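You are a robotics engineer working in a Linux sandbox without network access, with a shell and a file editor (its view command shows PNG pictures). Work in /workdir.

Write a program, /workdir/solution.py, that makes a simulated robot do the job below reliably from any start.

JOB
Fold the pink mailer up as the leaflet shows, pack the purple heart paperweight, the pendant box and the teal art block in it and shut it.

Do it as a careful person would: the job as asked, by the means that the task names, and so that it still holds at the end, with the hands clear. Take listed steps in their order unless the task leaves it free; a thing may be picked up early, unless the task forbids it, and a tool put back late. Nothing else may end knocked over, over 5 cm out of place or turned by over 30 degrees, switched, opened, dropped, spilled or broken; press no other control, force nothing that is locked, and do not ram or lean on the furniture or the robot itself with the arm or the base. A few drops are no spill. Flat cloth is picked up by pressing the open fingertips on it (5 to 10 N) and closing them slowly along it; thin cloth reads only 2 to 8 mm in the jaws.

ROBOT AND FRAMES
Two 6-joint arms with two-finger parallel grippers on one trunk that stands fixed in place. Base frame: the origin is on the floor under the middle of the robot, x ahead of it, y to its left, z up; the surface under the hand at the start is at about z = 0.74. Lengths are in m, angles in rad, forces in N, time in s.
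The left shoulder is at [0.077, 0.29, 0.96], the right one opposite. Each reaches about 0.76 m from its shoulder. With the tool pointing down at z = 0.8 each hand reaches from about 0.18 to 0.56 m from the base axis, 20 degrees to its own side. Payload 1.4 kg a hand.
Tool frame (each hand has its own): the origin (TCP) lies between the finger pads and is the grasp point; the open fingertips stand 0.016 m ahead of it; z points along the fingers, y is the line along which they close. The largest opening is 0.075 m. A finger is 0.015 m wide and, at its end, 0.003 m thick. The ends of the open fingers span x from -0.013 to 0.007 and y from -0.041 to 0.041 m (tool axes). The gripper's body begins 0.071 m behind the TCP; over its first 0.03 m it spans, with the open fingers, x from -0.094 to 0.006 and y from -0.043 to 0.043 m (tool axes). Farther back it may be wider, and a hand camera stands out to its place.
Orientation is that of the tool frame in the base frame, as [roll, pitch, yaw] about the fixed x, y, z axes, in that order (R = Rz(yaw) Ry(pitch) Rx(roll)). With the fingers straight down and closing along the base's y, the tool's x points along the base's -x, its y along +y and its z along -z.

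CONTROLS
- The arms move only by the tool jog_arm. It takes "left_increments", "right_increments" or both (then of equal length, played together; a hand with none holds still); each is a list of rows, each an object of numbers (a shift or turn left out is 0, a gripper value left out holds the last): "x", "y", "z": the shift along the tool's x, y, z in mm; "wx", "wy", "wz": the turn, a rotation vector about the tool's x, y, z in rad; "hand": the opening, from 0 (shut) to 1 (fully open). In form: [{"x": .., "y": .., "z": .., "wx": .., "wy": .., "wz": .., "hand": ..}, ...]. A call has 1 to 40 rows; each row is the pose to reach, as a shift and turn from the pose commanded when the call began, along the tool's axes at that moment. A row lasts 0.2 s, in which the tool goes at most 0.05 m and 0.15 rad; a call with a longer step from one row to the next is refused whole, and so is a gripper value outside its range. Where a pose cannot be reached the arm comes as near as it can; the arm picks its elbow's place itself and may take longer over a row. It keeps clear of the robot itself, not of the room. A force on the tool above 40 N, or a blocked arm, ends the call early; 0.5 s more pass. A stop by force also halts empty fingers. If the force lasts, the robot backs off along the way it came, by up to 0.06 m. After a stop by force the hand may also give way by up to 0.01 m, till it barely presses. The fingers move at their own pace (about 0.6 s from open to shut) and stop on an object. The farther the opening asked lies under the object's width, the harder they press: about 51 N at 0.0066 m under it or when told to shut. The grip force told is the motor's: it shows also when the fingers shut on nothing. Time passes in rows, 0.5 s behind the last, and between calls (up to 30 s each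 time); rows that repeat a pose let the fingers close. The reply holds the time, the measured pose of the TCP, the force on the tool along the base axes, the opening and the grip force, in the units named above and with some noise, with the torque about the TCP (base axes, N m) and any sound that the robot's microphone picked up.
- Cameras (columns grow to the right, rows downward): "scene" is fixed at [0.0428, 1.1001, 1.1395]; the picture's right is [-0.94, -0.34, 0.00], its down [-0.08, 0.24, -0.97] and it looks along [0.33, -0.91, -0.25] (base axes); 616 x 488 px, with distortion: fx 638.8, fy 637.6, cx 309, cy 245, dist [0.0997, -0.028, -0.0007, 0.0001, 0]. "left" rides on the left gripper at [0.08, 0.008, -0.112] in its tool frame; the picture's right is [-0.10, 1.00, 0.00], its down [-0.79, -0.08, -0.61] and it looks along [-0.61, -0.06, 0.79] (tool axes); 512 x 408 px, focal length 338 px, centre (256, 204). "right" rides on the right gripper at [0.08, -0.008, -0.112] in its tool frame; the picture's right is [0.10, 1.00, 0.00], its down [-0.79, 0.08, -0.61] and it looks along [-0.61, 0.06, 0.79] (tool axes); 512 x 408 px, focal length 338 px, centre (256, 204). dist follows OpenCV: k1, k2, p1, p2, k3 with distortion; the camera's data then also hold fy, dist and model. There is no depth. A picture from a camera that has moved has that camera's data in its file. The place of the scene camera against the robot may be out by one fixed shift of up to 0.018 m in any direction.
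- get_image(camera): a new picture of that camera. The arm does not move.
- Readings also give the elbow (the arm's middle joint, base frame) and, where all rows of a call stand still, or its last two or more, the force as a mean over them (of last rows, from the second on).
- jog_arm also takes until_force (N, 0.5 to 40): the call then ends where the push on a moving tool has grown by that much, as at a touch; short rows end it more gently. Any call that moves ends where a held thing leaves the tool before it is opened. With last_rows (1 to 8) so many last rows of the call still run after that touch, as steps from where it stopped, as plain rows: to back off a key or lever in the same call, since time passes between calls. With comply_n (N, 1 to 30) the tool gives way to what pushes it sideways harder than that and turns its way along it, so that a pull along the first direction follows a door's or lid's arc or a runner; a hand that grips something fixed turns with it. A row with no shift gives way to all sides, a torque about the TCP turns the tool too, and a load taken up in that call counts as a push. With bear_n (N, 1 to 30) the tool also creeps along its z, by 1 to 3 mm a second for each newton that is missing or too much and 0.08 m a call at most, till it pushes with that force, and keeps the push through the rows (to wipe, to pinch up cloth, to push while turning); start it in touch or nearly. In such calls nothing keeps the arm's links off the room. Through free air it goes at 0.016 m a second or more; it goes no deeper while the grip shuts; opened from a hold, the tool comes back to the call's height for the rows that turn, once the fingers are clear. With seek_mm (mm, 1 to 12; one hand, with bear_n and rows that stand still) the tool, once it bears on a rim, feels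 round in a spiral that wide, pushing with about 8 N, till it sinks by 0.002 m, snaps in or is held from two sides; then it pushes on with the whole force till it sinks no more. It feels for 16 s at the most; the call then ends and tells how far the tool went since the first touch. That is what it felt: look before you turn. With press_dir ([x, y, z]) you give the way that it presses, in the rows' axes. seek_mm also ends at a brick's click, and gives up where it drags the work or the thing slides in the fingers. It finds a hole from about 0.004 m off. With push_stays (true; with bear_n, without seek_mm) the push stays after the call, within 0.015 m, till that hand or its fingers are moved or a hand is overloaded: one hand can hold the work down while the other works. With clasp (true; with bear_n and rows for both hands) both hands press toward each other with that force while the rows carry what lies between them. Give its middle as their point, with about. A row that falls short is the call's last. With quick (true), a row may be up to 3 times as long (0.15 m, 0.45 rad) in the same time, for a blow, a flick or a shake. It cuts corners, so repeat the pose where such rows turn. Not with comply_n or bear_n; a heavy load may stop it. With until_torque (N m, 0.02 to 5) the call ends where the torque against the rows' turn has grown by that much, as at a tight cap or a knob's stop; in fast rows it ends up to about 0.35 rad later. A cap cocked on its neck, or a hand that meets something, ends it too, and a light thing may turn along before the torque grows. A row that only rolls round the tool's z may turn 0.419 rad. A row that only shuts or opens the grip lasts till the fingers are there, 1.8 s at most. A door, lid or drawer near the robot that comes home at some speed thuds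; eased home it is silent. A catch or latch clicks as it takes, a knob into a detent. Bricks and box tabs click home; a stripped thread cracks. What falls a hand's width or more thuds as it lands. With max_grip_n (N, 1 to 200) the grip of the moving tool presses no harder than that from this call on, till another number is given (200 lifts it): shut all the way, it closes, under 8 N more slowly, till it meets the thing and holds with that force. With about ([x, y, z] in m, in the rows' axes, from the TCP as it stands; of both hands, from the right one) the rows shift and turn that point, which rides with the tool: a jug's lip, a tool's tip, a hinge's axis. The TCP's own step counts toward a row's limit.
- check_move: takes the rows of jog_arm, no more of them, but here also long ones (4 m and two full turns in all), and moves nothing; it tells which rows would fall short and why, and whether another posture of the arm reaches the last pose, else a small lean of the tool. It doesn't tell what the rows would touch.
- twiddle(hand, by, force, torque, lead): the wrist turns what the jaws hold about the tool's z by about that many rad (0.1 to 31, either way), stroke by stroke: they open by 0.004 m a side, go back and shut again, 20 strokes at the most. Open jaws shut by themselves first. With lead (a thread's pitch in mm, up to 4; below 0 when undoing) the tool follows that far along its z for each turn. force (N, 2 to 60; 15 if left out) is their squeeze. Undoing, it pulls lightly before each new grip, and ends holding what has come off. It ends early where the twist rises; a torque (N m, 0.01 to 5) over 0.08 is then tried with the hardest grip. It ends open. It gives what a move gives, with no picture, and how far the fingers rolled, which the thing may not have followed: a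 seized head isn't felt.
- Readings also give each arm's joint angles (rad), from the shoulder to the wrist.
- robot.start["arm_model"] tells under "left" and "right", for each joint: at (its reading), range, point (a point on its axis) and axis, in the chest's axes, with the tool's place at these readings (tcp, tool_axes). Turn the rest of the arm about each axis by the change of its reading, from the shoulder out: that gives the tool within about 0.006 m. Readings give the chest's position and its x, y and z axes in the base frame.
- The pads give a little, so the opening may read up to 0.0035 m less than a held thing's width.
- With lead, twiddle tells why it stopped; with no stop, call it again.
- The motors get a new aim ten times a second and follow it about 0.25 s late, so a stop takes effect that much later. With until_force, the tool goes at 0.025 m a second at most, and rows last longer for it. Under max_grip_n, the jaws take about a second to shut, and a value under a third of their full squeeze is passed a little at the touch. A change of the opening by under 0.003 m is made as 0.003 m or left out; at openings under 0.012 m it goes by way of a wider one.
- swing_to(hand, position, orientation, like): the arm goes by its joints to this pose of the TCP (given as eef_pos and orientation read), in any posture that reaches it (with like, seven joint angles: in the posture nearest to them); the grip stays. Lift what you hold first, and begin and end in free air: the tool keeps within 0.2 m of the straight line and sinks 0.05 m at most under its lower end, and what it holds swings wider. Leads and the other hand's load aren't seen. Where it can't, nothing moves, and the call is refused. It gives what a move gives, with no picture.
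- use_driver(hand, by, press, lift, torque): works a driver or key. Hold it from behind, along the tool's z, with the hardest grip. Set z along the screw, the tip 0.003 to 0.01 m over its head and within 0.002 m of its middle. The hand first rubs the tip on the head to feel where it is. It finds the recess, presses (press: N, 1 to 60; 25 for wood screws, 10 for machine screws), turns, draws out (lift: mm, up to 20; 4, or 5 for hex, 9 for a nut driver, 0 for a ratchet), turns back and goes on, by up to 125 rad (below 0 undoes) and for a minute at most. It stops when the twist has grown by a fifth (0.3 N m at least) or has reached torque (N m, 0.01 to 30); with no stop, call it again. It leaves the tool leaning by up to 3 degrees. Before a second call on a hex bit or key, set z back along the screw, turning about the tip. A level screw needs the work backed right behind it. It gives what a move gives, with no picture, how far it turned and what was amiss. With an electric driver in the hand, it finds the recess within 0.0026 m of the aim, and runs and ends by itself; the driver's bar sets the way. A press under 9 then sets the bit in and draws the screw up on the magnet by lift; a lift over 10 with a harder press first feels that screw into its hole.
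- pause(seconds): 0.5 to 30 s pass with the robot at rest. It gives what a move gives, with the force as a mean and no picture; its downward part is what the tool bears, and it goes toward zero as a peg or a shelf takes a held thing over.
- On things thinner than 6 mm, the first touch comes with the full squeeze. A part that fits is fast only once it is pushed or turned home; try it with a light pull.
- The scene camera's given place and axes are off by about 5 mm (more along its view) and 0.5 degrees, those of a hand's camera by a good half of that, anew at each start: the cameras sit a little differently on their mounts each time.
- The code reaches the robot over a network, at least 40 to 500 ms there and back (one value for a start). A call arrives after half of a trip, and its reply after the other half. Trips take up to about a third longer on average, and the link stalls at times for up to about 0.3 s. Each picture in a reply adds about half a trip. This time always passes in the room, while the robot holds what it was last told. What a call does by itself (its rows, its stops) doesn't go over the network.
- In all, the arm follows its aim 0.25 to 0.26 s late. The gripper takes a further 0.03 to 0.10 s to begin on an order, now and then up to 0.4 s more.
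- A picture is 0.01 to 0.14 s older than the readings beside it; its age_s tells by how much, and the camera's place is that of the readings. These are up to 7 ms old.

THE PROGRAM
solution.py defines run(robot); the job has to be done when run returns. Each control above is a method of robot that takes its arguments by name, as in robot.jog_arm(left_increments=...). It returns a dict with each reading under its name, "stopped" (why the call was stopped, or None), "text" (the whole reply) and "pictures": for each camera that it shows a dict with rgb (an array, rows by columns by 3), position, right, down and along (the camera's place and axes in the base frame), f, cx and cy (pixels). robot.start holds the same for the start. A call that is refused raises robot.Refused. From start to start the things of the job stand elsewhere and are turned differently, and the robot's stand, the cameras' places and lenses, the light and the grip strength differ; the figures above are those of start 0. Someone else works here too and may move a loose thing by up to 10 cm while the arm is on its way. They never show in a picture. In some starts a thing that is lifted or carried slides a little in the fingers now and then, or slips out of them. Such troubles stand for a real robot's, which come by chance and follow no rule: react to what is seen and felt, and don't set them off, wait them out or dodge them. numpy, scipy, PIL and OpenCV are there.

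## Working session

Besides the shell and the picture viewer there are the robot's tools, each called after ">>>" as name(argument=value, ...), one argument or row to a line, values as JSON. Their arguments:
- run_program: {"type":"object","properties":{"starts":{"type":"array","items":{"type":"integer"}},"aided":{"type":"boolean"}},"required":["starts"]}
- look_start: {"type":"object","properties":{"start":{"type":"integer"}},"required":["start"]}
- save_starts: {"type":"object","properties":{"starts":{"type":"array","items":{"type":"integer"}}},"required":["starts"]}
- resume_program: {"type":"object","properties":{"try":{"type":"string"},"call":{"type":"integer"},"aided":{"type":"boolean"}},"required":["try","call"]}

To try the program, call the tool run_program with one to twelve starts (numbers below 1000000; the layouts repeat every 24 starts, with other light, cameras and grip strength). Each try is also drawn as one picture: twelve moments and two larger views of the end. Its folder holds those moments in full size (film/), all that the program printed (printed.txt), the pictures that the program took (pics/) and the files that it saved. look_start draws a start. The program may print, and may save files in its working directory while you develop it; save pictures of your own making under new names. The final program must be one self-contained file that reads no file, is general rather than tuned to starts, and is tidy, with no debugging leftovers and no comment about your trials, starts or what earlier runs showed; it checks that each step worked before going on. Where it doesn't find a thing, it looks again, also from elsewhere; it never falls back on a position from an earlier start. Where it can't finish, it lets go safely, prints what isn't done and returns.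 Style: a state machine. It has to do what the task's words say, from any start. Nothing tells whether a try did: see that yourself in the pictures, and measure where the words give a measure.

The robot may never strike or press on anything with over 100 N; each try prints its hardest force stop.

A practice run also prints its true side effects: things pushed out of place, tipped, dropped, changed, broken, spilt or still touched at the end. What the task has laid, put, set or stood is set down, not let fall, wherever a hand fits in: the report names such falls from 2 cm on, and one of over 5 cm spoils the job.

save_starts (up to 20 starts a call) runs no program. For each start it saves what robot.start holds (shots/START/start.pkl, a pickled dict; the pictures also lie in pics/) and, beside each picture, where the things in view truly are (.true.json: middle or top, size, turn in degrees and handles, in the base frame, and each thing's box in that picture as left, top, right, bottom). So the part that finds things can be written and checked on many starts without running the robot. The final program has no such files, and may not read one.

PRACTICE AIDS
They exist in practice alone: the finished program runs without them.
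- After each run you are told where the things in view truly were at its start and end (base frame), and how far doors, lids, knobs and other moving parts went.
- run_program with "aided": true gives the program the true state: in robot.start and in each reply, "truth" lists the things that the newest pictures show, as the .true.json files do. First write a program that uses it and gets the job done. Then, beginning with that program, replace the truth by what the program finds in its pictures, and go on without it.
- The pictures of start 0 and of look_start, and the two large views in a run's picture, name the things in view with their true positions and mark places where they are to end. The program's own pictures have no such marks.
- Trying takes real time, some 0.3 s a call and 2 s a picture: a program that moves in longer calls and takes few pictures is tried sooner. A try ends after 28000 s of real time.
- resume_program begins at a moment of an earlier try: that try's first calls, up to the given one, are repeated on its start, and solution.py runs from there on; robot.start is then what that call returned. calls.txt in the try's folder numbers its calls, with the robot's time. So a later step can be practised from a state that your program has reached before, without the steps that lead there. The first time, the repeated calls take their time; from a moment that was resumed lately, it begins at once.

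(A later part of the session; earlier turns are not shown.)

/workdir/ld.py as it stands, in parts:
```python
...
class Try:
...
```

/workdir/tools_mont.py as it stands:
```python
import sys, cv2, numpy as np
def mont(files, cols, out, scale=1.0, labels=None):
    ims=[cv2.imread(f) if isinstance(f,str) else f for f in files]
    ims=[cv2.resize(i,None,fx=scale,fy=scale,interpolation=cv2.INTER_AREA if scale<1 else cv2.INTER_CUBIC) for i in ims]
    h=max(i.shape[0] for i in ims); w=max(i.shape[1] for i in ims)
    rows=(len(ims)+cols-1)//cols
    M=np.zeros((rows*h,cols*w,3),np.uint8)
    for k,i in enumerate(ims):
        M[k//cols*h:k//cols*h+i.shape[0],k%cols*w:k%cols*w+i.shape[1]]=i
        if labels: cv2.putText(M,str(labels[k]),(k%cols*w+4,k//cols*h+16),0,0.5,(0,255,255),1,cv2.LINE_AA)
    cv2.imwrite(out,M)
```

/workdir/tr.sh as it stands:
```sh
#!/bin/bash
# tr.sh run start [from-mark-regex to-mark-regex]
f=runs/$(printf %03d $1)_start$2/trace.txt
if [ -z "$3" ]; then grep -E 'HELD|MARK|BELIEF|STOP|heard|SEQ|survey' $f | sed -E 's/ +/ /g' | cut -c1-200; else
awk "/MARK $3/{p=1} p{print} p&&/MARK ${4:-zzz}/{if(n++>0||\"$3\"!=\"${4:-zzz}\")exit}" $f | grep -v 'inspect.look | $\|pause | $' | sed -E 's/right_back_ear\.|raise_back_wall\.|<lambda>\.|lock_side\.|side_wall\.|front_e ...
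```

>>> run_program(
  starts=[23,120,121,122,123,127,128,129],
  aided=true,
)

```text
start 23: the program ran to its end; ended at 1132 s after 532 calls; force stops 0; side effects: ps red tipped; ps red was pushed out of place; picture: runs/085_start23/film.png
truly, at the start (base frame, m): pink mailer middle [0.396, -0.119, 0.741], turned -106.0 degrees; purple heart paperweight middle [0.417, 0.199, 0.748], turned -88.0 degrees; pink mailer inside top [0.399, -0.121, 0.743], turned -106.0 degrees; pendant box middle [0.552, 0.044, 0.748], turned -87.0 degrees; teal art block middle [0.433, -0.371, 0.748], turned -26.0 degrees; pink mailer right outer wall middle [0.363, -0.232, 0.741], turned to -0.0 degrees (shut 90.0, open 0.0); pink mailer right front ear middle [0.29, -0.2, 0.741], turned to -0.0 degrees (shut 90.0, open 0.0); pink mailer right wall top middle [0.354, -0.263, 0.741], turned to -0.0 degrees (shut 90.0, open 0.0); pink mailer front wall middle [0.319, -0.097, 0.741], turned to 0.0 degrees (shut 90.0, open 0.0); pink mailer right inner wall middle [0.345, -0.293, 0.741], turned to -0.0 degrees (shut 90.0, open 0.0); pink mailer right back ear middle [0.441, -0.245, 0.741], turned to 0.0 degrees (shut 90.0, open 0.0); pink mailer back wall middle [0.473, -0.142, 0.741], turned to -0.0 degrees (shut 90.0, open 0.0); pink mailer left front ear middle [0.35, 0.006, 0.741], turned to -0.0 degrees (shut 90.0, open 0.0); pink mailer right lid wing middle [0.522, -0.258, 0.741], turned to 0.0 degrees (shut 90.0, open 0.0); pink mailer left outer wall middle [0.428, -0.007, 0.741], turned to -0.0 degrees (shut 90.0, open 0.0); pink mailer left wall top middle [0.438, 0.024, 0.741], turned to -0.0 degrees (shut 90.0, open 0.0)
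truly, at the end (base frame, m): pink mailer left wall top middle [0.439, 0.114, 0.799], turned to 93.5 degrees (shut 90.0, open 0.0); pink mailer left front ear middle [0.409, 0.116, 0.769], turned to 89.4 degrees (shut 90.0, open 0.0); pink mailer right wall top middle [0.426, -0.056, 0.799], turned to 94.8 degrees (shut 90.0, open 0.0); pink mailer left lid wing middle [0.439, 0.103, 0.776], turned to 97.4 degrees (shut 90.0, open 0.0); pink mailer left outer wall middle [0.439, 0.117, 0.771], turned to 89.5 degrees (shut 90.0, open 0.0); pink mailer left inner wall middle [0.438, 0.11, 0.771], turned to 85.8 degrees (shut 90.0, open 0.0); pink mailer lid middle [0.433, 0.029, 0.797], turned to 91.5 degrees (shut 90.0, open 0.0); pink mailer front wall middle [0.381, 0.033, 0.77], turned to 89.3 degrees (shut 90.0, open 0.0); pink mailer tuck flap middle [0.384, 0.032, 0.769], turned to 88.0 degrees (shut 90.0, open 0.0); pink mailer right outer wall middle [0.426, -0.059, 0.771], turned to 89.5 degrees (shut 90.0, open 0.0); pink mailer right lid wing middle [0.428, -0.045, 0.776], turned to 97.9 degrees (shut 90.0, open 0.0); pink mailer right inner wall middle [0.426, -0.052, 0.771], turned to 84.4 degrees (shut 90.0, open 0.0); pink mailer back wall middle [0.483, 0.025, 0.771], turned to 91.2 degrees (shut 90.0, open 0.0); gold paste cup middle [0.41, 0.39, 0.768], turned -40.0 degrees; small riser cup middle [0.493, 0.39, 0.76], turned -20.0 degrees; red paste cup middle [0.582, 0.374, 0.763], turned -149.0 degrees
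truly, parts that move: pink mailer right outer wall turns from 90 (shut) to 0 (open) degrees: -0 at the start, -0 to 90.3 on the way, 89.5 at the end; pink mailer right front ear turns from 90 (shut) to 0 (open) degrees: -0 at the start, -5.2 to 159.2 on the way, 89.4 at the end; pink mailer right wall top turns from 90 (shut) to 0 (open) degrees: -0 at the start, -0 to 95 on the way, 94.8 at the end; pink mailer front wall turns from 90 (shut) to 0 (open) degrees: 0 at the start, 0 to 137.3 on the way, 89.3 at the end; pink mailer right inner wall turns from 90 (shut) to 0 (open) degrees: -0 at the start, -0 to 107.5 on the way, 84.4 at the end; pink mailer right back ear turns from 90 (shut) to 0 (open) degrees: 0 at the start, -0.1 to 146.9 on the way, 89.4 at the end; pink mailer back wall turns from 90 (shut) to 0 (open) degrees: -0 at the start, -0 to 91.3 on the way, 91.2 at the end; pink mailer left front ear turns from 90 (shut) to 0 (open) degrees: -0 at the start, -5.2 to 158.8 on the way, 89.4 at the end
STOP 290 lock_side.side_wall.roll stopped in row 19 (right hand): the held thing left the tool; the commanded pose is now th
STOP 495 borne_on stopped in row 7 (left hand): the held thing left the tool; the commanded pose is now the 
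Trying to tuck the lid in: stopped in row 7 (left hand): the held thing left the tool; the commanded pose is now the measured one
The mailer is folded, packed and shut.

start 120: the program ran to its end; ended at 1229 s after 605 calls; force stops 1, the hardest at 51 N; side effects: none; picture: runs/085_start120/film.png
truly, at the start (base frame, m): pink mailer middle [0.405, -0.06, 0.741], turned -68.0 degrees; purple heart paperweight middle [0.484, 0.293, 0.748], turned 101.0 degrees; pink mailer inside top [0.408, -0.058, 0.743], turned -68.0 degrees; pendant box middle [0.691, 0.121, 0.748], turned 87.0 degrees; teal art block middle [0.436, -0.408, 0.748], turned 35.0 degrees; pink mailer left front ear middle [0.291, 0.011, 0.741], turned to -0.0 degrees (shut 90.0, open 0.0); pink mailer right front ear middle [0.371, -0.189, 0.741], turned to -0.0 degrees (shut 90.0, open 0.0); pink mailer front wall middle [0.33, -0.089, 0.741], turned to 0.0 degrees (shut 90.0, open 0.0); pink mailer left inner wall middle [0.337, 0.109, 0.741], turned to -0.0 degrees (shut 90.0, open 0.0); pink mailer left wall top middle [0.349, 0.08, 0.741], turned to -0.0 degrees (shut 90.0, open 0.0); pink mailer left outer wall middle [0.361, 0.05, 0.741], turned to -0.0 degrees (shut 90.0, open 0.0); pink mailer right outer wall middle [0.448, -0.169, 0.741], turned to -0.0 degrees (shut 90.0, open 0.0); pink mailer right wall top middle [0.46, -0.199, 0.741], turned to -0.0 degrees (shut 90.0, open 0.0); pink mailer left back ear middle [0.438, 0.069, 0.741], turned to 0.0 degrees (shut 90.0, open 0.0); pink mailer right inner wall middle [0.472, -0.228, 0.741], turned to -0.0 degrees (shut 90.0, open 0.0); pink mailer right back ear middle [0.518, -0.13, 0.741], turned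 to 0.0 degrees (shut 90.0, open 0.0)
truly, at the end (base frame, m): pink mailer left wall top middle [0.408, 0.09, 0.799], turned to 94.0 degrees (shut 90.0, open 0.0); pink mailer right wall top middle [0.409, -0.08, 0.799], turned to 93.8 degrees (shut 90.0, open 0.0); pink mailer left outer wall middle [0.408, 0.094, 0.771], turned to 89.5 degrees (shut 90.0, open 0.0); pink mailer left lid wing middle [0.409, 0.079, 0.776], turned to 98.7 degrees (shut 90.0, open 0.0); pink mailer left inner wall middle [0.408, 0.086, 0.771], turned to 85.3 degrees (shut 90.0, open 0.0); pink mailer right outer wall middle [0.409, -0.083, 0.771], turned to 89.5 degrees (shut 90.0, open 0.0); pink mailer right lid wing middle [0.41, -0.069, 0.776], turned to 97.6 degrees (shut 90.0, open 0.0); pink mailer right inner wall middle [0.409, -0.076, 0.771], turned to 85.5 degrees (shut 90.0, open 0.0); pink mailer lid middle [0.409, 0.005, 0.797], turned to 91.4 degrees (shut 90.0, open 0.0); pink mailer front wall middle [0.357, 0.005, 0.77], turned to 89.2 degrees (shut 90.0, open 0.0); pink mailer tuck flap middle [0.36, 0.005, 0.769], turned to 88.1 degrees (shut 90.0, open 0.0); pink mailer back wall middle [0.46, 0.005, 0.771], turned to 91.2 degrees (shut 90.0, open 0.0); mailer leaflet middle [0.659, -0.443, 0.873], turned -105.0 degrees
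truly, parts that move: pink mailer left front ear turns from 90 (shut) to 0 (open) degrees: -0 at the start, -13.7 to 157.4 on the way, 89.4 at the end; pink mailer right front ear turns from 90 (shut) to 0 (open) degrees: -0 at the start, -13.7 to 157.8 on the way, 89.4 at the end; pink mailer front wall turns from 90 (shut) to 0 (open) degrees: 0 at the start, 0 to 141.4 on the way, 89.2 at the end; pink mailer left inner wall turns from 90 (shut) to 0 (open) degrees: -0 at the start, -0 to 111.4 on the way, 85.3 at the end; pink mailer left wall top turns from 90 (shut) to 0 (open) degrees: -0 at the start, -0 to 95.2 on the way, 94 at the end; pink mailer left outer wall turns from 90 (shut) to 0 (open) degrees: -0 at the start, -0 to 90.4 on the way, 89.5 at the end; pink mailer right outer wall turns from 90 (shut) to 0 (open) degrees: -0 at the start, -0.1 to 90.4 on the way, 89.5 at the end; pink mailer right wall top turns from 90 (shut) to 0 (open) degrees: -0 at the start, -0 to 95 on the way, 93.8 at the end
STOP 340 pack.carry stopped in row 5 (left hand): the force on the tool passed its limit at 51 N (the readings
Trying to pack the purple heart paperweight: stopped in row 5 (left hand): the force on the tool passed its limit at 51 N (the readings are from after the stop); the commanded pose is now the measured one
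STOP 441 pack.carry stopped in row 12 (left hand): the held thing left the tool; the commanded pose is now the
Trying to pack the pendant box: stopped in row 12 (left hand): the held thing left the tool; the commanded pose is now the measured one
The mailer is folded, packed and shut.

start 121: the program ran to its end; ended at 1080 s after 549 calls; force stops 0; side effects: none; picture: runs/085_start121/film.png
truly, at the start (base frame, m): pink mailer middle [0.47, -0.022, 0.741], turned -97.0 degrees; purple heart paperweight middle [0.373, 0.234, 0.748], turned 162.0 degrees; pink mailer inside top [0.474, -0.023, 0.743], turned -97.0 degrees; pendant box middle [0.624, 0.162, 0.748], turned 97.0 degrees; teal art block middle [0.36, -0.284, 0.748], turned 119.0 degrees; pink mailer right front ear middle [0.378, -0.119, 0.741], turned to -0.0 degrees (shut 90.0, open 0.0); pink mailer right wall top middle [0.451, -0.171, 0.741], turned to -0.0 degrees (shut 90.0, open 0.0); pink mailer right inner wall middle [0.447, -0.202, 0.741], turned to -0.0 degrees (shut 90.0, open 0.0); pink mailer right outer wall middle [0.455, -0.139, 0.741], turned to -0.0 degrees (shut 90.0, open 0.0); gold paste cup middle [0.41, 0.49, 0.768], turned -40.0 degrees; pink mailer front wall middle [0.39, -0.012, 0.741], turned to 0.0 degrees (shut 90.0, open 0.0); pink mailer right back ear middle [0.535, -0.139, 0.741], turned to 0.0 degrees (shut 90.0, open 0.0); small riser cup middle [0.41, 0.575, 0.76], turned -90.0 degrees; pink mailer back wall middle [0.55, -0.032, 0.741], turned to -0.0 degrees (shut 90.0, open 0.0); small riser cup middle [0.493, 0.49, 0.76], turned -20.0 degrees; silver paste cup middle [0.493, 0.575, 0.768], turned 10.0 degrees
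truly, at the end (base frame, m): pink mailer left wall top middle [0.443, 0.087, 0.799], turned to 93.7 degrees (shut 90.0, open 0.0); pink mailer right wall top middle [0.433, -0.083, 0.799], turned to 94.8 degrees (shut 90.0, open 0.0); pink mailer left outer wall middle [0.443, 0.09, 0.771], turned to 89.5 degrees (shut 90.0, open 0.0); pink mailer left lid wing middle [0.444, 0.076, 0.776], turned to 97.3 degrees (shut 90.0, open 0.0); pink mailer right outer wall middle [0.433, -0.087, 0.771], turned to 89.5 degrees (shut 90.0, open 0.0); pink mailer left inner wall middle [0.443, 0.083, 0.771], turned to 85.6 degrees (shut 90.0, open 0.0); pink mailer right lid wing middle [0.435, -0.072, 0.776], turned to 98.6 degrees (shut 90.0, open 0.0); pink mailer right inner wall middle [0.433, -0.08, 0.771], turned to 84.4 degrees (shut 90.0, open 0.0); pink mailer lid middle [0.438, 0.002, 0.797], turned to 91.5 degrees (shut 90.0, open 0.0); pink mailer front wall middle [0.386, 0.005, 0.77], turned to 89.3 degrees (shut 90.0, open 0.0); pink mailer tuck flap middle [0.389, 0.005, 0.769], turned to 88.0 degrees (shut 90.0, open 0.0); pink mailer back wall middle [0.489, -0.001, 0.771], turned to 91.2 degrees (shut 90.0, open 0.0); gold paste cup middle [0.41, 0.49, 0.768], turned -40.0 degrees; small riser cup middle [0.493, 0.49, 0.76], turned -20.0 degrees
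truly, parts that move: pink mailer right front ear turns from 90 (shut) to 0 (open) degrees: -0 at the start, -10.6 to 157.1 on the way, 89.4 at the end; pink mailer right wall top turns from 90 (shut) to 0 (open) degrees: -0 at the start, -0 to 95.2 on the way, 94.8 at the end; pink mailer right inner wall turns from 90 (shut) to 0 (open) degrees: -0 at the start, -0 to 110.7 on the way, 84.4 at the end; pink mailer right outer wall turns from 90 (shut) to 0 (open) degrees: -0 at the start, -0.1 to 90.2 on the way, 89.5 at the end; pink mailer front wall turns from 90 (shut) to 0 (open) degrees: 0 at the start, 0 to 139.9 on the way, 89.3 at the end; pink mailer right back ear turns from 90 (shut) to 0 (open) degrees: 0 at the start, 0 to 153.8 on the way, 89.5 at the end; pink mailer back wall turns from 90 (shut) to 0 (open) degrees: -0 at the start, -0 to 91.3 on the way, 91.2 at the end; pink mailer right lid wing turns from 90 (shut) to 0 (open) degrees: 0 at the start, -1.2 to 172 on the way, 98.6 at the end
Trying to move the teal art block out of the way: the teal art block is not between the fingers
STOP 345 lock_side.side_wall.roll stopped in row 19 (right hand): the held thing left the tool; the commanded pose is now th
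The mailer is folded, packed and shut.

start 122: the program ran to its end; ended at 939 s after 511 calls; force stops 0; side effects: none; picture: runs/085_start122/film.png
truly, at the start (base frame, m): pink mailer middle [0.328, -0.011, 0.741], turned -105.0 degrees; purple heart paperweight middle [0.401, 0.273, 0.748], turned 40.0 degrees; pink mailer inside top [0.332, -0.012, 0.743], turned -105.0 degrees; pendant box middle [0.573, 0.104, 0.748], turned -58.0 degrees; teal art block middle [0.355, -0.29, 0.748], turned -56.0 degrees; pink mailer right outer wall middle [0.299, -0.125, 0.741], turned to -0.0 degrees (shut 90.0, open 0.0); pink mailer left front ear middle [0.279, 0.112, 0.741], turned to -0.0 degrees (shut 90.0, open 0.0); pink mailer right wall top middle [0.291, -0.156, 0.741], turned to -0.0 degrees (shut 90.0, open 0.0); pink mailer right back ear middle [0.378, -0.135, 0.741], turned to 0.0 degrees (shut 90.0, open 0.0); pink mailer left wall top middle [0.366, 0.134, 0.741], turned to -0.0 degrees (shut 90.0, open 0.0); pink mailer left outer wall middle [0.358, 0.102, 0.741], turned to -0.0 degrees (shut 90.0, open 0.0); pink mailer right inner wall middle [0.283, -0.187, 0.741], turned to -0.0 degrees (shut 90.0, open 0.0); pink mailer left inner wall middle [0.374, 0.164, 0.741], turned to -0.0 degrees (shut 90.0, open 0.0); pink mailer right front ear middle [0.225, -0.095, 0.741], turned to -0.0 degrees (shut 90.0, open 0.0); pink mailer back wall middle [0.406, -0.032, 0.741], turned to -0.0 degrees (shut 90.0, open 0.0); pink mailer front wall middle [0.251, 0.009, 0.741], turned to 0.0 degrees (shut 90.0, open 0.0)
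truly, at the end (base frame, m): pink mailer left wall top middle [0.431, 0.094, 0.799], turned to 94.2 degrees (shut 90.0, open 0.0); pink mailer right wall top middle [0.419, -0.076, 0.799], turned to 94.8 degrees (shut 90.0, open 0.0); pink mailer left lid wing middle [0.432, 0.084, 0.776], turned to 96.5 degrees (shut 90.0, open 0.0); pink mailer left outer wall middle [0.432, 0.098, 0.771], turned to 89.5 degrees (shut 90.0, open 0.0); pink mailer left inner wall middle [0.431, 0.09, 0.771], turned to 85.1 degrees (shut 90.0, open 0.0); pink mailer right outer wall middle [0.419, -0.079, 0.771], turned to 89.5 degrees (shut 90.0, open 0.0); pink mailer right lid wing middle [0.421, -0.065, 0.776], turned to 97.8 degrees (shut 90.0, open 0.0); pink mailer right inner wall middle [0.42, -0.072, 0.771], turned to 84.4 degrees (shut 90.0, open 0.0); pink mailer lid middle [0.426, 0.009, 0.797], turned to 91.4 degrees (shut 90.0, open 0.0); pink mailer front wall middle [0.374, 0.013, 0.77], turned to 89.2 degrees (shut 90.0, open 0.0); pink mailer tuck flap middle [0.377, 0.013, 0.769], turned to 88.1 degrees (shut 90.0, open 0.0); pink mailer back wall middle [0.476, 0.006, 0.771], turned to 91.2 degrees (shut 90.0, open 0.0); gold paste cup middle [0.31, 0.49, 0.768], turned -40.0 degrees; small riser cup middle [0.393, 0.49, 0.76], turned -20.0 degrees; mailer leaflet middle [0.548, -0.483, 0.873], turned -96.0 degrees; red paste cup middle [0.476, 0.49, 0.768], turned -90.0 degrees
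truly, parts that move: pink mailer right outer wall turns from 90 (shut) to 0 (open) degrees: -0 at the start, -0 to 90.3 on the way, 89.5 at the end; pink mailer left front ear turns from 90 (shut) to 0 (open) degrees: -0 at the start, -9 to 157.1 on the way, 89.4 at the end; pink mailer right wall top turns from 90 (shut) to 0 (open) degrees: -0 at the start, -0 to 95.2 on the way, 94.8 at the end; pink mailer right back ear turns from 90 (shut) to 0 (open) degrees: 0 at the start, -0.1 to 148.7 on the way, 89.4 at the end; pink mailer left wall top turns from 90 (shut) to 0 (open) degrees: -0 at the start, -0 to 95.2 on the way, 94.2 at the end; pink mailer left outer wall turns from 90 (shut) to 0 (open) degrees: -0 at the start, -0.1 to 90.1 on the way, 89.5 at the end; pink mailer right inner wall turns from 90 (shut) to 0 (open) degrees: -0 at the start, -0 to 111 on the way, 84.4 at the end; pink mailer left inner wall turns from 90 (shut) to 0 (open) degrees: -0 at the start, -0 to 110.8 on the way, 85.1 at the end
The mailer is folded, packed and shut.

start 123: the program ran to its end; ended at 992 s after 526 calls; force stops 0; side effects: none; picture: runs/085_start123/film.png
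truly, at the start (base frame, m): pink mailer middle [0.361, 0.044, 0.741], turned -92.0 degrees; purple heart paperweight middle [0.343, 0.293, 0.748], turned 135.0 degrees; pink mailer inside top [0.365, 0.044, 0.743], turned -92.0 degrees; pendant box middle [0.487, 0.288, 0.748], turned 123.0 degrees; teal art block middle [0.431, -0.193, 0.748], turned 40.0 degrees; pink mailer right front ear middle [0.279, -0.061, 0.741], turned to -0.0 degrees (shut 90.0, open 0.0); pink mailer right outer wall middle [0.357, -0.074, 0.741], turned to -0.0 degrees (shut 90.0, open 0.0); pink mailer front wall middle [0.281, 0.046, 0.741], turned to 0.0 degrees (shut 90.0, open 0.0); pink mailer right wall top middle [0.356, -0.106, 0.741], turned to -0.0 degrees (shut 90.0, open 0.0); pink mailer right inner wall middle [0.355, -0.138, 0.741], turned to -0.0 degrees (shut 90.0, open 0.0); pink mailer right back ear middle [0.437, -0.066, 0.741], turned to 0.0 degrees (shut 90.0, open 0.0); pink mailer left front ear middle [0.285, 0.154, 0.741], turned to -0.0 degrees (shut 90.0, open 0.0); pink mailer left outer wall middle [0.365, 0.161, 0.741], turned to -0.0 degrees (shut 90.0, open 0.0); pink mailer left wall top middle [0.366, 0.193, 0.741], turned to -0.0 degrees (shut 90.0, open 0.0); pink mailer back wall middle [0.442, 0.041, 0.741], turned to -0.0 degrees (shut 90.0, open 0.0); pink mailer left inner wall middle [0.367, 0.225, 0.741], turned to -0.0 degrees (shut 90.0, open 0.0)
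truly, at the end (base frame, m): pink mailer left wall top middle [0.426, 0.095, 0.799], turned to 94.0 degrees (shut 90.0, open 0.0); pink mailer right wall top middle [0.417, -0.075, 0.799], turned to 94.8 degrees (shut 90.0, open 0.0); pink mailer left lid wing middle [0.427, 0.085, 0.776], turned to 96.7 degrees (shut 90.0, open 0.0); pink mailer left outer wall middle [0.426, 0.099, 0.771], turned to 89.5 degrees (shut 90.0, open 0.0); pink mailer left inner wall middle [0.426, 0.092, 0.771], turned to 85.3 degrees (shut 90.0, open 0.0); pink mailer right outer wall middle [0.417, -0.078, 0.771], turned to 89.5 degrees (shut 90.0, open 0.0); pink mailer right lid wing middle [0.418, -0.064, 0.776], turned to 96.5 degrees (shut 90.0, open 0.0); pink mailer right inner wall middle [0.417, -0.071, 0.771], turned to 84.4 degrees (shut 90.0, open 0.0); pink mailer lid middle [0.422, 0.01, 0.797], turned to 91.4 degrees (shut 90.0, open 0.0); pink mailer front wall middle [0.37, 0.013, 0.77], turned to 89.2 degrees (shut 90.0, open 0.0); pink mailer tuck flap middle [0.373, 0.013, 0.769], turned to 88.1 degrees (shut 90.0, open 0.0); pink mailer back wall middle [0.472, 0.007, 0.771], turned to 91.2 degrees (shut 90.0, open 0.0); gold paste cup middle [0.36, 0.49, 0.768], turned -40.0 degrees; small riser cup middle [0.443, 0.49, 0.76], turned -20.0 degrees; red paste cup middle [0.526, 0.49, 0.768], turned -90.0 degrees; mailer leaflet middle [0.678, -0.399, 0.873], turned -104.0 degrees
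truly, parts that move: pink mailer right front ear turns from 90 (shut) to 0 (open) degrees: -0 at the start, -11 to 158.7 on the way, 89.4 at the end; pink mailer right outer wall turns from 90 (shut) to 0 (open) degrees: -0 at the start, -0 to 90.3 on the way, 89.5 at the end; pink mailer front wall turns from 90 (shut) to 0 (open) degrees: 0 at the start, 0 to 140.1 on the way, 89.2 at the end; pink mailer right wall top turns from 90 (shut) to 0 (open) degrees: -0 at the start, -0 to 95.1 on the way, 94.8 at the end; pink mailer right inner wall turns from 90 (shut) to 0 (open) degrees: -0 at the start, -0 to 110.8 on the way, 84.4 at the end; pink mailer right back ear turns from 90 (shut) to 0 (open) degrees: 0 at the start, -0.1 to 148 on the way, 89.4 at the end; pink mailer left front ear turns from 90 (shut) to 0 (open) degrees: -0 at the start, -11 to 157.9 on the way, 89.4 at the end; pink mailer left outer wall turns from 90 (shut) to 0 (open) degrees: -0 at the start, -0 to 90 on the way, 89.5 at the end
The mailer is folded, packed and shut.

start 127: the program ran to its end; ended at 1090 s after 561 calls; force stops 0; side effects: none; picture: runs/085_start127/film.png
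truly, at the start (base frame, m): pink mailer middle [0.345, -0.086, 0.741], turned -71.0 degrees; purple heart paperweight middle [0.322, 0.239, 0.748], turned 148.0 degrees; pink mailer inside top [0.349, -0.085, 0.743], turned -71.0 degrees; pendant box middle [0.508, 0.232, 0.748], turned -10.0 degrees; teal art block middle [0.313, -0.304, 0.748], turned -143.0 degrees; pink mailer left inner wall middle [0.286, 0.086, 0.741], turned to -0.0 degrees (shut 90.0, open 0.0); pink mailer left wall top middle [0.296, 0.056, 0.741], turned to -0.0 degrees (shut 90.0, open 0.0); pink mailer left outer wall middle [0.307, 0.025, 0.741], turned to -0.0 degrees (shut 90.0, open 0.0); pink mailer left back ear middle [0.385, 0.041, 0.741], turned to 0.0 degrees (shut 90.0, open 0.0); pink mailer left front ear middle [0.235, -0.01, 0.741], turned to -0.0 degrees (shut 90.0, open 0.0); pink mailer left lid wing middle [0.464, 0.059, 0.741], turned to 0.0 degrees (shut 90.0, open 0.0); pink mailer front wall middle [0.269, -0.112, 0.741], turned to 0.0 degrees (shut 90.0, open 0.0); pink mailer back wall middle [0.421, -0.06, 0.741], turned to -0.0 degrees (shut 90.0, open 0.0); pink mailer right front ear middle [0.305, -0.213, 0.741], turned to -0.0 degrees (shut 90.0, open 0.0); pink mailer lid middle [0.496, -0.034, 0.741], turned to -0.0 degrees (shut 90.0, open 0.0); pink mailer right outer wall middle [0.383, -0.197, 0.741], turned to -0.0 degrees (shut 90.0, open 0.0)
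truly, at the end (base frame, m): pink mailer middle [0.498, 0.092, 0.793], turned -128.0 degrees; purple heart paperweight middle [0.297, 0.258, 0.748], turned 160.0 degrees; pink mailer inside top [0.499, 0.091, 0.789], turned -128.0 degrees; pendant box middle [0.611, 0.25, 0.748], turned -6.0 degrees; teal art block middle [0.313, -0.304, 0.748], turned -143.0 degrees; gold paste cup middle [0.31, 0.44, 0.768], turned -40.0 degrees; small riser cup middle [0.393, 0.44, 0.76], turned -20.0 degrees; small riser cup middle [0.31, 0.525, 0.76], turned -90.0 degrees; silver paste cup middle [0.393, 0.525, 0.768], turned 10.0 degrees; red paste cup middle [0.476, 0.44, 0.768], turned -90.0 degrees; small riser cup middle [0.476, 0.525, 0.76], turned 50.0 degrees; alcohol dropper middle [0.559, 0.44, 0.789], turned -90.0 degrees; small riser cup middle [0.559, 0.525, 0.76], turned 120.0 degrees; mailer leaflet middle [0.619, -0.495, 0.873], turned -106.0 degrees; pink mailer front wall middle [0.521, 0.074, 0.845], turned to 88.8 degrees (shut 90.0, open 0.0); pink mailer left outer wall middle [0.582, 0.163, 0.793], turned to 48.1 degrees (shut 90.0, open 0.0)
truly, parts that move: pink mailer left inner wall turns from 90 (shut) to 0 (open) degrees: -0 at the start, -0 to 111.5 on the way, 61.9 at the end; pink mailer left wall top turns from 90 (shut) to 0 (open) degrees: -0 at the start, -0 to 94.6 on the way, 49.6 at the end; pink mailer left outer wall turns from 90 (shut) to 0 (open) degrees: -0 at the start, -0 to 90.5 on the way, 48.1 at the end; pink mailer left back ear turns from 90 (shut) to 0 (open) degrees: 0 at the start, -0.1 to 166 on the way, 88.9 at the end; pink mailer left front ear turns from 90 (shut) to 0 (open) degrees: -0 at the start, -8.5 to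 158.7 on the way, 88.9 at the end; pink mailer left lid wing turns from 90 (shut) to 0 (open) degrees: 0 at the start, 0 to 1.2 on the way, 1.2 at the end; pink mailer front wall turns from 90 (shut) to 0 (open) degrees: 0 at the start, 0 to 138.9 on the way, 88.8 at the end; pink mailer back wall turns from 90 (shut) to 0 (open) degrees: -0 at the start, -0 to 90.3 on the way, 90.1 at the end
STOP 82 set_aside.carry._dsd.set_down stopped in row 3 (left hand): the force on the tool changed by as much as was asked; the c
Trying to roll the left side wall over: the side wall does not close up
Trying to slide the mailer to the work place: the right hand did not get hold of the card
Trying to slide the mailer to the work place: the right hand did not get hold of the card
Trying to slide the mailer to the work place: the left hand did not get hold of the card
Trying to slide the mailer to the work place: the right hand did not get hold of the card
Trying to slide the mailer to the work place: the right hand did not get hold of the card
Trying to slide the mailer to the work place: the right hand did not get hold of the card
Trying to slide the mailer to the work place: the left hand did not get hold of the card
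Trying to slide the mailer to the work place: the right hand did not get hold of the card
Trying to slide the mailer to the work place: the left hand did not get hold of the card
Trying to slide the mailer to the work place: the right hand did not get hold of the card
Trying to slide the mailer to the work place: the left hand cannot reach [0.506 0.118 0.84 ]
Trying to roll the left side wall over: the right hand did not get hold of the card
Trying to roll the left side wall over: right hand out of reach, approached as far as the arm can: row 14 (row 14: the arm would meet the other arm; short by 0.018 m and 0.122 rad)
Trying to roll the left side wall over: right hand out of reach, approached as far as the arm can: row 14 (row 14: the arm would meet the other arm; short by 0.018 m and 0.122 rad)
Stopped: could not roll the left side wall over. Not done: roll the left side wall over; pack the purple heart paperweight; pack the pendant box; pack the teal art block; fold the right wing in; fold the left wing in; fold the tuck flap; tuck the lid in; press the lid home

start 128: the program ran to its end; ended at 1014 s after 550 calls; force stops 1, the hardest at 40 N; side effects: none; picture: runs/085_start128/film.png
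truly, at the start (base frame, m): pink mailer middle [0.469, -0.086, 0.741], turned -69.0 degrees; purple heart paperweight middle [0.431, 0.244, 0.748], turned 78.0 degrees; pink mailer inside top [0.473, -0.084, 0.743], turned -69.0 degrees; pendant box middle [0.684, 0.118, 0.748], turned 44.0 degrees; teal art block middle [0.35, -0.341, 0.748], turned -161.0 degrees; pink mailer left inner wall middle [0.403, 0.083, 0.741], turned to -0.0 degrees (shut 90.0, open 0.0); pink mailer left wall top middle [0.415, 0.054, 0.741], turned to -0.0 degrees (shut 90.0, open 0.0); pink mailer left front ear middle [0.356, -0.014, 0.741], turned to -0.0 degrees (shut 90.0, open 0.0); pink mailer left outer wall middle [0.426, 0.024, 0.741], turned to -0.0 degrees (shut 90.0, open 0.0); pink mailer front wall middle [0.394, -0.115, 0.741], turned to 0.0 degrees (shut 90.0, open 0.0); pink mailer right front ear middle [0.434, -0.215, 0.741], turned to -0.0 degrees (shut 90.0, open 0.0); pink mailer left back ear middle [0.504, 0.043, 0.741], turned to 0.0 degrees (shut 90.0, open 0.0); pink mailer right outer wall middle [0.511, -0.195, 0.741], turned to -0.0 degrees (shut 90.0, open 0.0); pink mailer right wall top middle [0.523, -0.226, 0.741], turned to -0.0 degrees (shut 90.0, open 0.0); pink mailer left lid wing middle [0.582, 0.063, 0.741], turned to 0.0 degrees (shut 90.0, open 0.0); pink mailer back wall middle [0.544, -0.057, 0.741], turned to -0.0 degrees (shut 90.0, open 0.0)
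truly, at the end (base frame, m): pink mailer right wall top middle [0.444, -0.088, 0.799], turned to 94.8 degrees (shut 90.0, open 0.0); pink mailer left wall top middle [0.433, 0.083, 0.799], turned to 93.9 degrees (shut 90.0, open 0.0); pink mailer right outer wall middle [0.444, -0.091, 0.771], turned to 89.5 degrees (shut 90.0, open 0.0); pink mailer left outer wall middle [0.433, 0.086, 0.771], turned to 89.5 degrees (shut 90.0, open 0.0); pink mailer right lid wing middle [0.444, -0.077, 0.776], turned to 96.6 degrees (shut 90.0, open 0.0); pink mailer left lid wing middle [0.435, 0.072, 0.776], turned to 96.7 degrees (shut 90.0, open 0.0); pink mailer right inner wall middle [0.444, -0.084, 0.771], turned to 84.4 degrees (shut 90.0, open 0.0); pink mailer left inner wall middle [0.433, 0.079, 0.771], turned to 85.4 degrees (shut 90.0, open 0.0); pink mailer lid middle [0.439, -0.002, 0.797], turned to 91.4 degrees (shut 90.0, open 0.0); pink mailer front wall middle [0.387, -0.006, 0.77], turned to 89.2 degrees (shut 90.0, open 0.0); pink mailer tuck flap middle [0.39, -0.006, 0.769], turned to 88.1 degrees (shut 90.0, open 0.0); pink mailer back wall middle [0.489, 0.001, 0.771], turned to 91.2 degrees (shut 90.0, open 0.0); gold paste cup middle [0.41, 0.44, 0.768], turned -40.0 degrees; small riser cup middle [0.493, 0.44, 0.76], turned -20.0 degrees; red paste cup middle [0.576, 0.44, 0.768], turned -90.0 degrees; small riser cup middle [0.41, 0.525, 0.76], turned -90.0 degrees
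truly, parts that move: pink mailer left inner wall turns from 90 (shut) to 0 (open) degrees: -0 at the start, -0 to 111.8 on the way, 85.4 at the end; pink mailer left wall top turns from 90 (shut) to 0 (open) degrees: -0 at the start, -0.1 to 95.2 on the way, 93.9 at the end; pink mailer left front ear turns from 90 (shut) to 0 (open) degrees: -0 at the start, -13.7 to 158.7 on the way, 89.4 at the end; pink mailer left outer wall turns from 90 (shut) to 0 (open) degrees: -0 at the start, -0 to 90.4 on the way, 89.5 at the end; pink mailer front wall turns from 90 (shut) to 0 (open) degrees: 0 at the start, 0 to 141.4 on the way, 89.2 at the end; pink mailer right front ear turns from 90 (shut) to 0 (open) degrees: -0 at the start, -13.7 to 158.3 on the way, 89.4 at the end; pink mailer left back ear turns from 90 (shut) to 0 (open) degrees: 0 at the start, -0.1 to 164.9 on the way, 89.5 at the end; pink mailer right outer wall turns from 90 (shut) to 0 (open) degrees: -0 at the start, -0 to 90.2 on the way, 89.5 at the end
STOP 140 front_wall.stand_up.pry stopped in row 5 (right hand): the force on the tool passed its limit at 40 N (the reading
Trying to stand the front wall up: stopped in row 5 (right hand): the force on the tool passed its limit at 40 N (the readings are from after the stop); the commanded pose is now the measured one
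The mailer is folded, packed and shut.

start 129: the program ran to its end; ended at 936 s after 506 calls; force stops 0; side effects: none; picture: runs/085_start129/film.png
truly, at the start (base frame, m): pink mailer middle [0.484, -0.047, 0.741], turned -79.0 degrees; purple heart paperweight middle [0.38, 0.247, 0.748], turned 147.0 degrees; pink mailer inside top [0.488, -0.046, 0.743], turned -79.0 degrees; pendant box middle [0.613, 0.202, 0.748], turned 170.0 degrees; teal art block middle [0.349, -0.255, 0.748], turned 148.0 degrees; gold paste cup middle [0.36, 0.49, 0.768], turned -40.0 degrees; pink mailer front wall middle [0.405, -0.062, 0.741], turned to 0.0 degrees (shut 90.0, open 0.0); small riser cup middle [0.36, 0.575, 0.76], turned -90.0 degrees; pink mailer right front ear middle [0.427, -0.167, 0.741], turned to -0.0 degrees (shut 90.0, open 0.0); small riser cup middle [0.443, 0.49, 0.76], turned -20.0 degrees; pink mailer left front ear middle [0.386, 0.044, 0.741], turned to -0.0 degrees (shut 90.0, open 0.0); silver paste cup middle [0.443, 0.575, 0.768], turned 10.0 degrees; pink mailer right outer wall middle [0.506, -0.162, 0.741], turned to -0.0 degrees (shut 90.0, open 0.0); pink mailer right wall top middle [0.512, -0.194, 0.741], turned to -0.0 degrees (shut 90.0, open 0.0); pink mailer left outer wall middle [0.462, 0.069, 0.741], turned to -0.0 degrees (shut 90.0, open 0.0); pink mailer right inner wall middle [0.518, -0.225, 0.741], turned to -0.0 degrees (shut 90.0, open 0.0)
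truly, at the end (base frame, m): pink mailer left wall top middle [0.434, 0.095, 0.799], turned to 93.3 degrees (shut 90.0, open 0.0); pink mailer right wall top middle [0.433, -0.076, 0.799], turned to 94.8 degrees (shut 90.0, open 0.0); pink mailer left lid wing middle [0.435, 0.084, 0.776], turned to 96.3 degrees (shut 90.0, open 0.0); pink mailer left outer wall middle [0.434, 0.098, 0.771], turned to 89.5 degrees (shut 90.0, open 0.0); pink mailer left inner wall middle [0.434, 0.091, 0.771], turned to 86.0 degrees (shut 90.0, open 0.0); pink mailer right outer wall middle [0.433, -0.079, 0.771], turned to 89.5 degrees (shut 90.0, open 0.0); pink mailer right lid wing middle [0.434, -0.065, 0.776], turned to 96.7 degrees (shut 90.0, open 0.0); pink mailer right inner wall middle [0.433, -0.072, 0.771], turned to 84.5 degrees (shut 90.0, open 0.0); pink mailer lid middle [0.434, 0.01, 0.797], turned to 91.4 degrees (shut 90.0, open 0.0); pink mailer front wall middle [0.381, 0.01, 0.77], turned to 89.2 degrees (shut 90.0, open 0.0); pink mailer tuck flap middle [0.384, 0.01, 0.769], turned to 88.1 degrees (shut 90.0, open 0.0); pink mailer back wall middle [0.484, 0.009, 0.771], turned to 91.2 degrees (shut 90.0, open 0.0); gold paste cup middle [0.36, 0.49, 0.768], turned -40.0 degrees; small riser cup middle [0.443, 0.49, 0.76], turned -20.0 degrees; red paste cup middle [0.526, 0.49, 0.768], turned -90.0 degrees
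truly, parts that move: pink mailer front wall turns from 90 (shut) to 0 (open) degrees: 0 at the start, 0 to 138.8 on the way, 89.2 at the end; pink mailer right front ear turns from 90 (shut) to 0 (open) degrees: -0 at the start, -8.2 to 157.8 on the way, 89.4 at the end; pink mailer left front ear turns from 90 (shut) to 0 (open) degrees: -0 at the start, -8.2 to 159.4 on the way, 89.4 at the end; pink mailer right outer wall turns from 90 (shut) to 0 (open) degrees: -0 at the start, -0 to 90.4 on the way, 89.5 at the end; pink mailer right wall top turns from 90 (shut) to 0 (open) degrees: -0 at the start, -0 to 95.2 on the way, 94.8 at the end; pink mailer left outer wall turns from 90 (shut) to 0 (open) degrees: -0 at the start, -0.1 to 90.2 on the way, 89.5 at the end; pink mailer right inner wall turns from 90 (shut) to 0 (open) degrees: -0 at the start, -0 to 110.2 on the way, 84.5 at the end; pink mailer left wall top turns from 90 (shut) to 0 (open) degrees: -0 at the start, -0 to 95.1 on the way, 93.3 at the end
STOP 312 lock_side.side_wall.seat stopped in row 5 (left hand): the force on the tool changed by as much as was asked; the c
The mailer is folded, packed and shut.
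```

```bash
cd /workdir && cat > tmp/v3.py <<'E'
from ld import *
t=Try(85,23); last=None
for n,k,rep in t.log[1:]:
    for x in rep.get('truth',[]):
        if x['name']=='red paste cup' and (last is None or np.abs(np.array(x['centre'])-last).max()>.002): last=np.array(x['centre']); print(rep['n'],rep['where'][-40:],x['centre'],x['size'])
print({k:v['n'] for k,v in t.marks.items()})
E
./py tmp/v3.py; grep -E "BELIEF|MARK" runs/085_start23/trace.txt | cut -c1-200 | sed 's/\] .*tip=/] tip=/' | paste - - | sed 's/  */ /g' | sed -n '3,6p;13,19p'; W=170 ./tr.sh 85 127 roll_left_side1 slide_mailer3 | grep -v -E "park.swing|inspect.rest" | sed 's/lock_side.//; s/side_wall.//' | head -32
```

```text
49 search.swing.swing [0.576, 0.39, 0.768] [0.055, 0.055, 0.057]
366 pack.carry._dpick.pick [0.582, 0.373, 0.763] [0.055, 0.055, 0.057]
{'find_mailer1': 0, 'find_things_to_pack1': 42, 'move_heart1': 66, 'move_pendant1': 91, 'slide_mailer1': 116, 'slide_mailer2': 128, 'front1': 140, 'left_back_ear1': 161, 'back1': 182, 'right_back_ear1': 216, 'right_front_ear1': 232, 'left_front_ear1': 248, 'roll_right_side1': 264, 'roll_left_side1': 313, 'pack_heart1': 337, 'pack_pendant1': 360, 'pack_teal1': 394, 'find_things_to_pack2': 417, 'right_wing1': 424, 'left_wing1': 447, 'tuck_flap1': 470, 'tuck_lid1': 488, 'tuck_lid2': 509, 'press_lid_home1': 523, 'end': 532}
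MARK move_heart1 66	 # BELIEF [ 401. -115. -106.] tip=0 [[530, 200, -11], [556, 53, 2], [439, -362, 156]] cpu 2
MARK move_pendant1 91	 # BELIEF [ 401. -113. -106.] tip=0 [[530, 202, -9], [622, 193, 14], [439, -362, 156]] cpu 2
MARK slide_mailer1 116	 # BELIEF [414. -18. -91.] tip=0 [[532, 200, -11], [623, 191, 14], [439, -362, 156]] cpu 1
MARK slide_mailer2 128	 # BELIEF [413. -6. -91.] tip=0 [[532, 200, -12], [623, 192, 14], [439, -362, 156]] cpu 1
MARK roll_right_side1 264	 # BELIEF [423. 6. -93.] tip=0 [[531, 201, -12], [621, 193, 14], [439, -362, 156]] cpu 7
MARK roll_left_side1 313	 # BELIEF [425. 7. -93.] tip=0 [[531, 201, -12], [621, 193, 16], [439, -362, 156]] cpu 4
MARK pack_heart1 337	 # BELIEF [424. 9. -94.] tip=0 [[411, 45, -2, 'P'], [622, 193, 12], [439, -362, 156]] cpu 1
MARK pack_pendant1 360	 # BELIEF [426. 8. -94.] tip=0 [[411, 45, -2, 'P'], [455, -18, 85, 'P'], [439, -362, 156]] cpu 1
MARK pack_teal1 394	 # BELIEF [426. 8. -94.] tip=0 [[411, 45, -2, 'P'], [455, -18, 85, 'P'], None] cpu 1
MARK find_things_to_pack2 417	 # BELIEF [426. 9. -93.] tip=0 [[411, 45, -2, 'P'], [455, -18, 85, 'P'], [404, -17, 1, 'P']] cpu 1
MARK right_wing1 424	 # BELIEF [426. 8. -93.] tip=0 [[411, 45, -2, 'P'], [455, -18, 85, 'P'], [404, -17, 1, 'P']] cpu 4
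MARK roll_left_side1 296
 297 625 pinch | |r [ 84 -35 78] d[-1 -1 1] g34.9/0 F1
 298 627 pinch | |r [86 9 36] d[ 1 -1 0] g34.9/0 F1
 299 629 pinch.grip | M=425,9,-90,t0 |r [84 10 37] d[-1 0 1] g8.7/45 F1
 300 633 roll | |l [-239 -12 15] d[-2 0 0] g0.0/37 F1
 301 635 roll | M=425,9,-90,t6 |r [89 11 37] d[-1 1 1] g8.7/45 F3
 302 636 roll | M=425,8,-90,t7 |l [-196 -14 14] d[ 1 -2 -1] g0.0/37 F1
 303 638 roll | oL=8 tL=5 iL=4 M=425,8,-90,t1 |r [83 11 37] d[-2 1 1] g8.7/45 F13
 304 641 roll | oL=82 tL=7 iL=7 |l [-95 -13 109] d[-3 -1 -1] g0.0/37 F2
 305 646 roll | feL=91 oL=90 tL=95 iL=65 beL=93 M=425,8,-90,t0 |l [-81 -8 28] d[ 3 4 11] g20.5/18 F23
 306 647 seat.squeeze | tL=88 iL=74 |l [-79 -8 29] d[3 4 3] g18.6/42 F5
 307 650 seat.squeeze.pause | iL=76
 308 651 seat.squeeze | tL=86 |l [-80 -8 29] d[2 4 3] g18.1/40 F5
 309 654 seat.squeeze.pause | iL=79
 310 655 seat.squeeze | tL=84 |l [-80 -9 29] d[2 3 3] g17.6/37 F5
 311 657 seat.squeeze.pause | iL=82
 312 659 withdraw.free | tL=77 iL=92 beR=90 M=426,6,-90,t0 |r [86 11 36] d[ 2 -1 -1] g8.7/46 F3
 313 660 withdraw.free.grip | feL=90 tL=69 tR=81 iL=111 beL=90 M=426,0,-90,t1 |r [84 11 37] d[ 0 -1 0] g28.7/0 F1
 314 662 withdraw.free | M=426,1,-90,t1 |r [ 81 -40 84] d[-2 0 -1] g28.7/0 F1
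 315 663 withdraw.free | |l [-79 -8 30] d[0 0 0] g8.4/52 F1
 316 665 withdraw.free.grip | oL=88 iL=90 M=426,4,-91,t0 |l [-78 -8 30] d[0 0 0] g28.4/0 F0
 317 666 withdraw.free | oL=86 tL=61 iL=82 M=396,25,-88,t19 |l [-80 -41 91] d[ 0 0 -1] g28.6/1 F2
 318 668 withdraw.rise | |r [ 83 -41 219] d[ 0 -1 -1] g28.7/0 F1
 320 672 withdraw.rise | oL=52 tL=50 iL=62 M=346,54,-116,t89 |l [-81 -40 219] d[-1 0 -1] g28.4/0 F1
 # BELIEF [ 371. -9. -101.] front=94 topR=82 innerR=98 front earL=85 back earL=-49 outerL=54 innerL=-5 tip=0 [[290, 240, -156], [566, 219, 80], [304, -311, 35]] cpu 4
MARK slide_mailer2 325
 326 686 carry_home.hold_front_wall.pinch | |r [ 85 -45 85] d[ 1 1 -1] g35.0/0 F1
 327 688 carry_home.hold_front_wall.pinch | M=351,68,-116,t90 |r [ 44 -49 42] d[-1 0 2] g35.0/0 F1
 328 690 carry_home.hold_front_wall.pinch.grip | M=351,68,-117,t90 |r [ 45 -50 40] d[ 0 -1 0] g0.0/40 F1
 329 691 withdraw.free | |r [ 45 -49 40] d[0 0 0] g0.0/40 F1
 330 693 withdraw.free | |r [ 90 -46 93] d[ 0 0 -1] g0.0/40 F1
 331 694 withdraw.free | |l [-166 -64 215] d[-1 0 0] g75.0/0 F1
```

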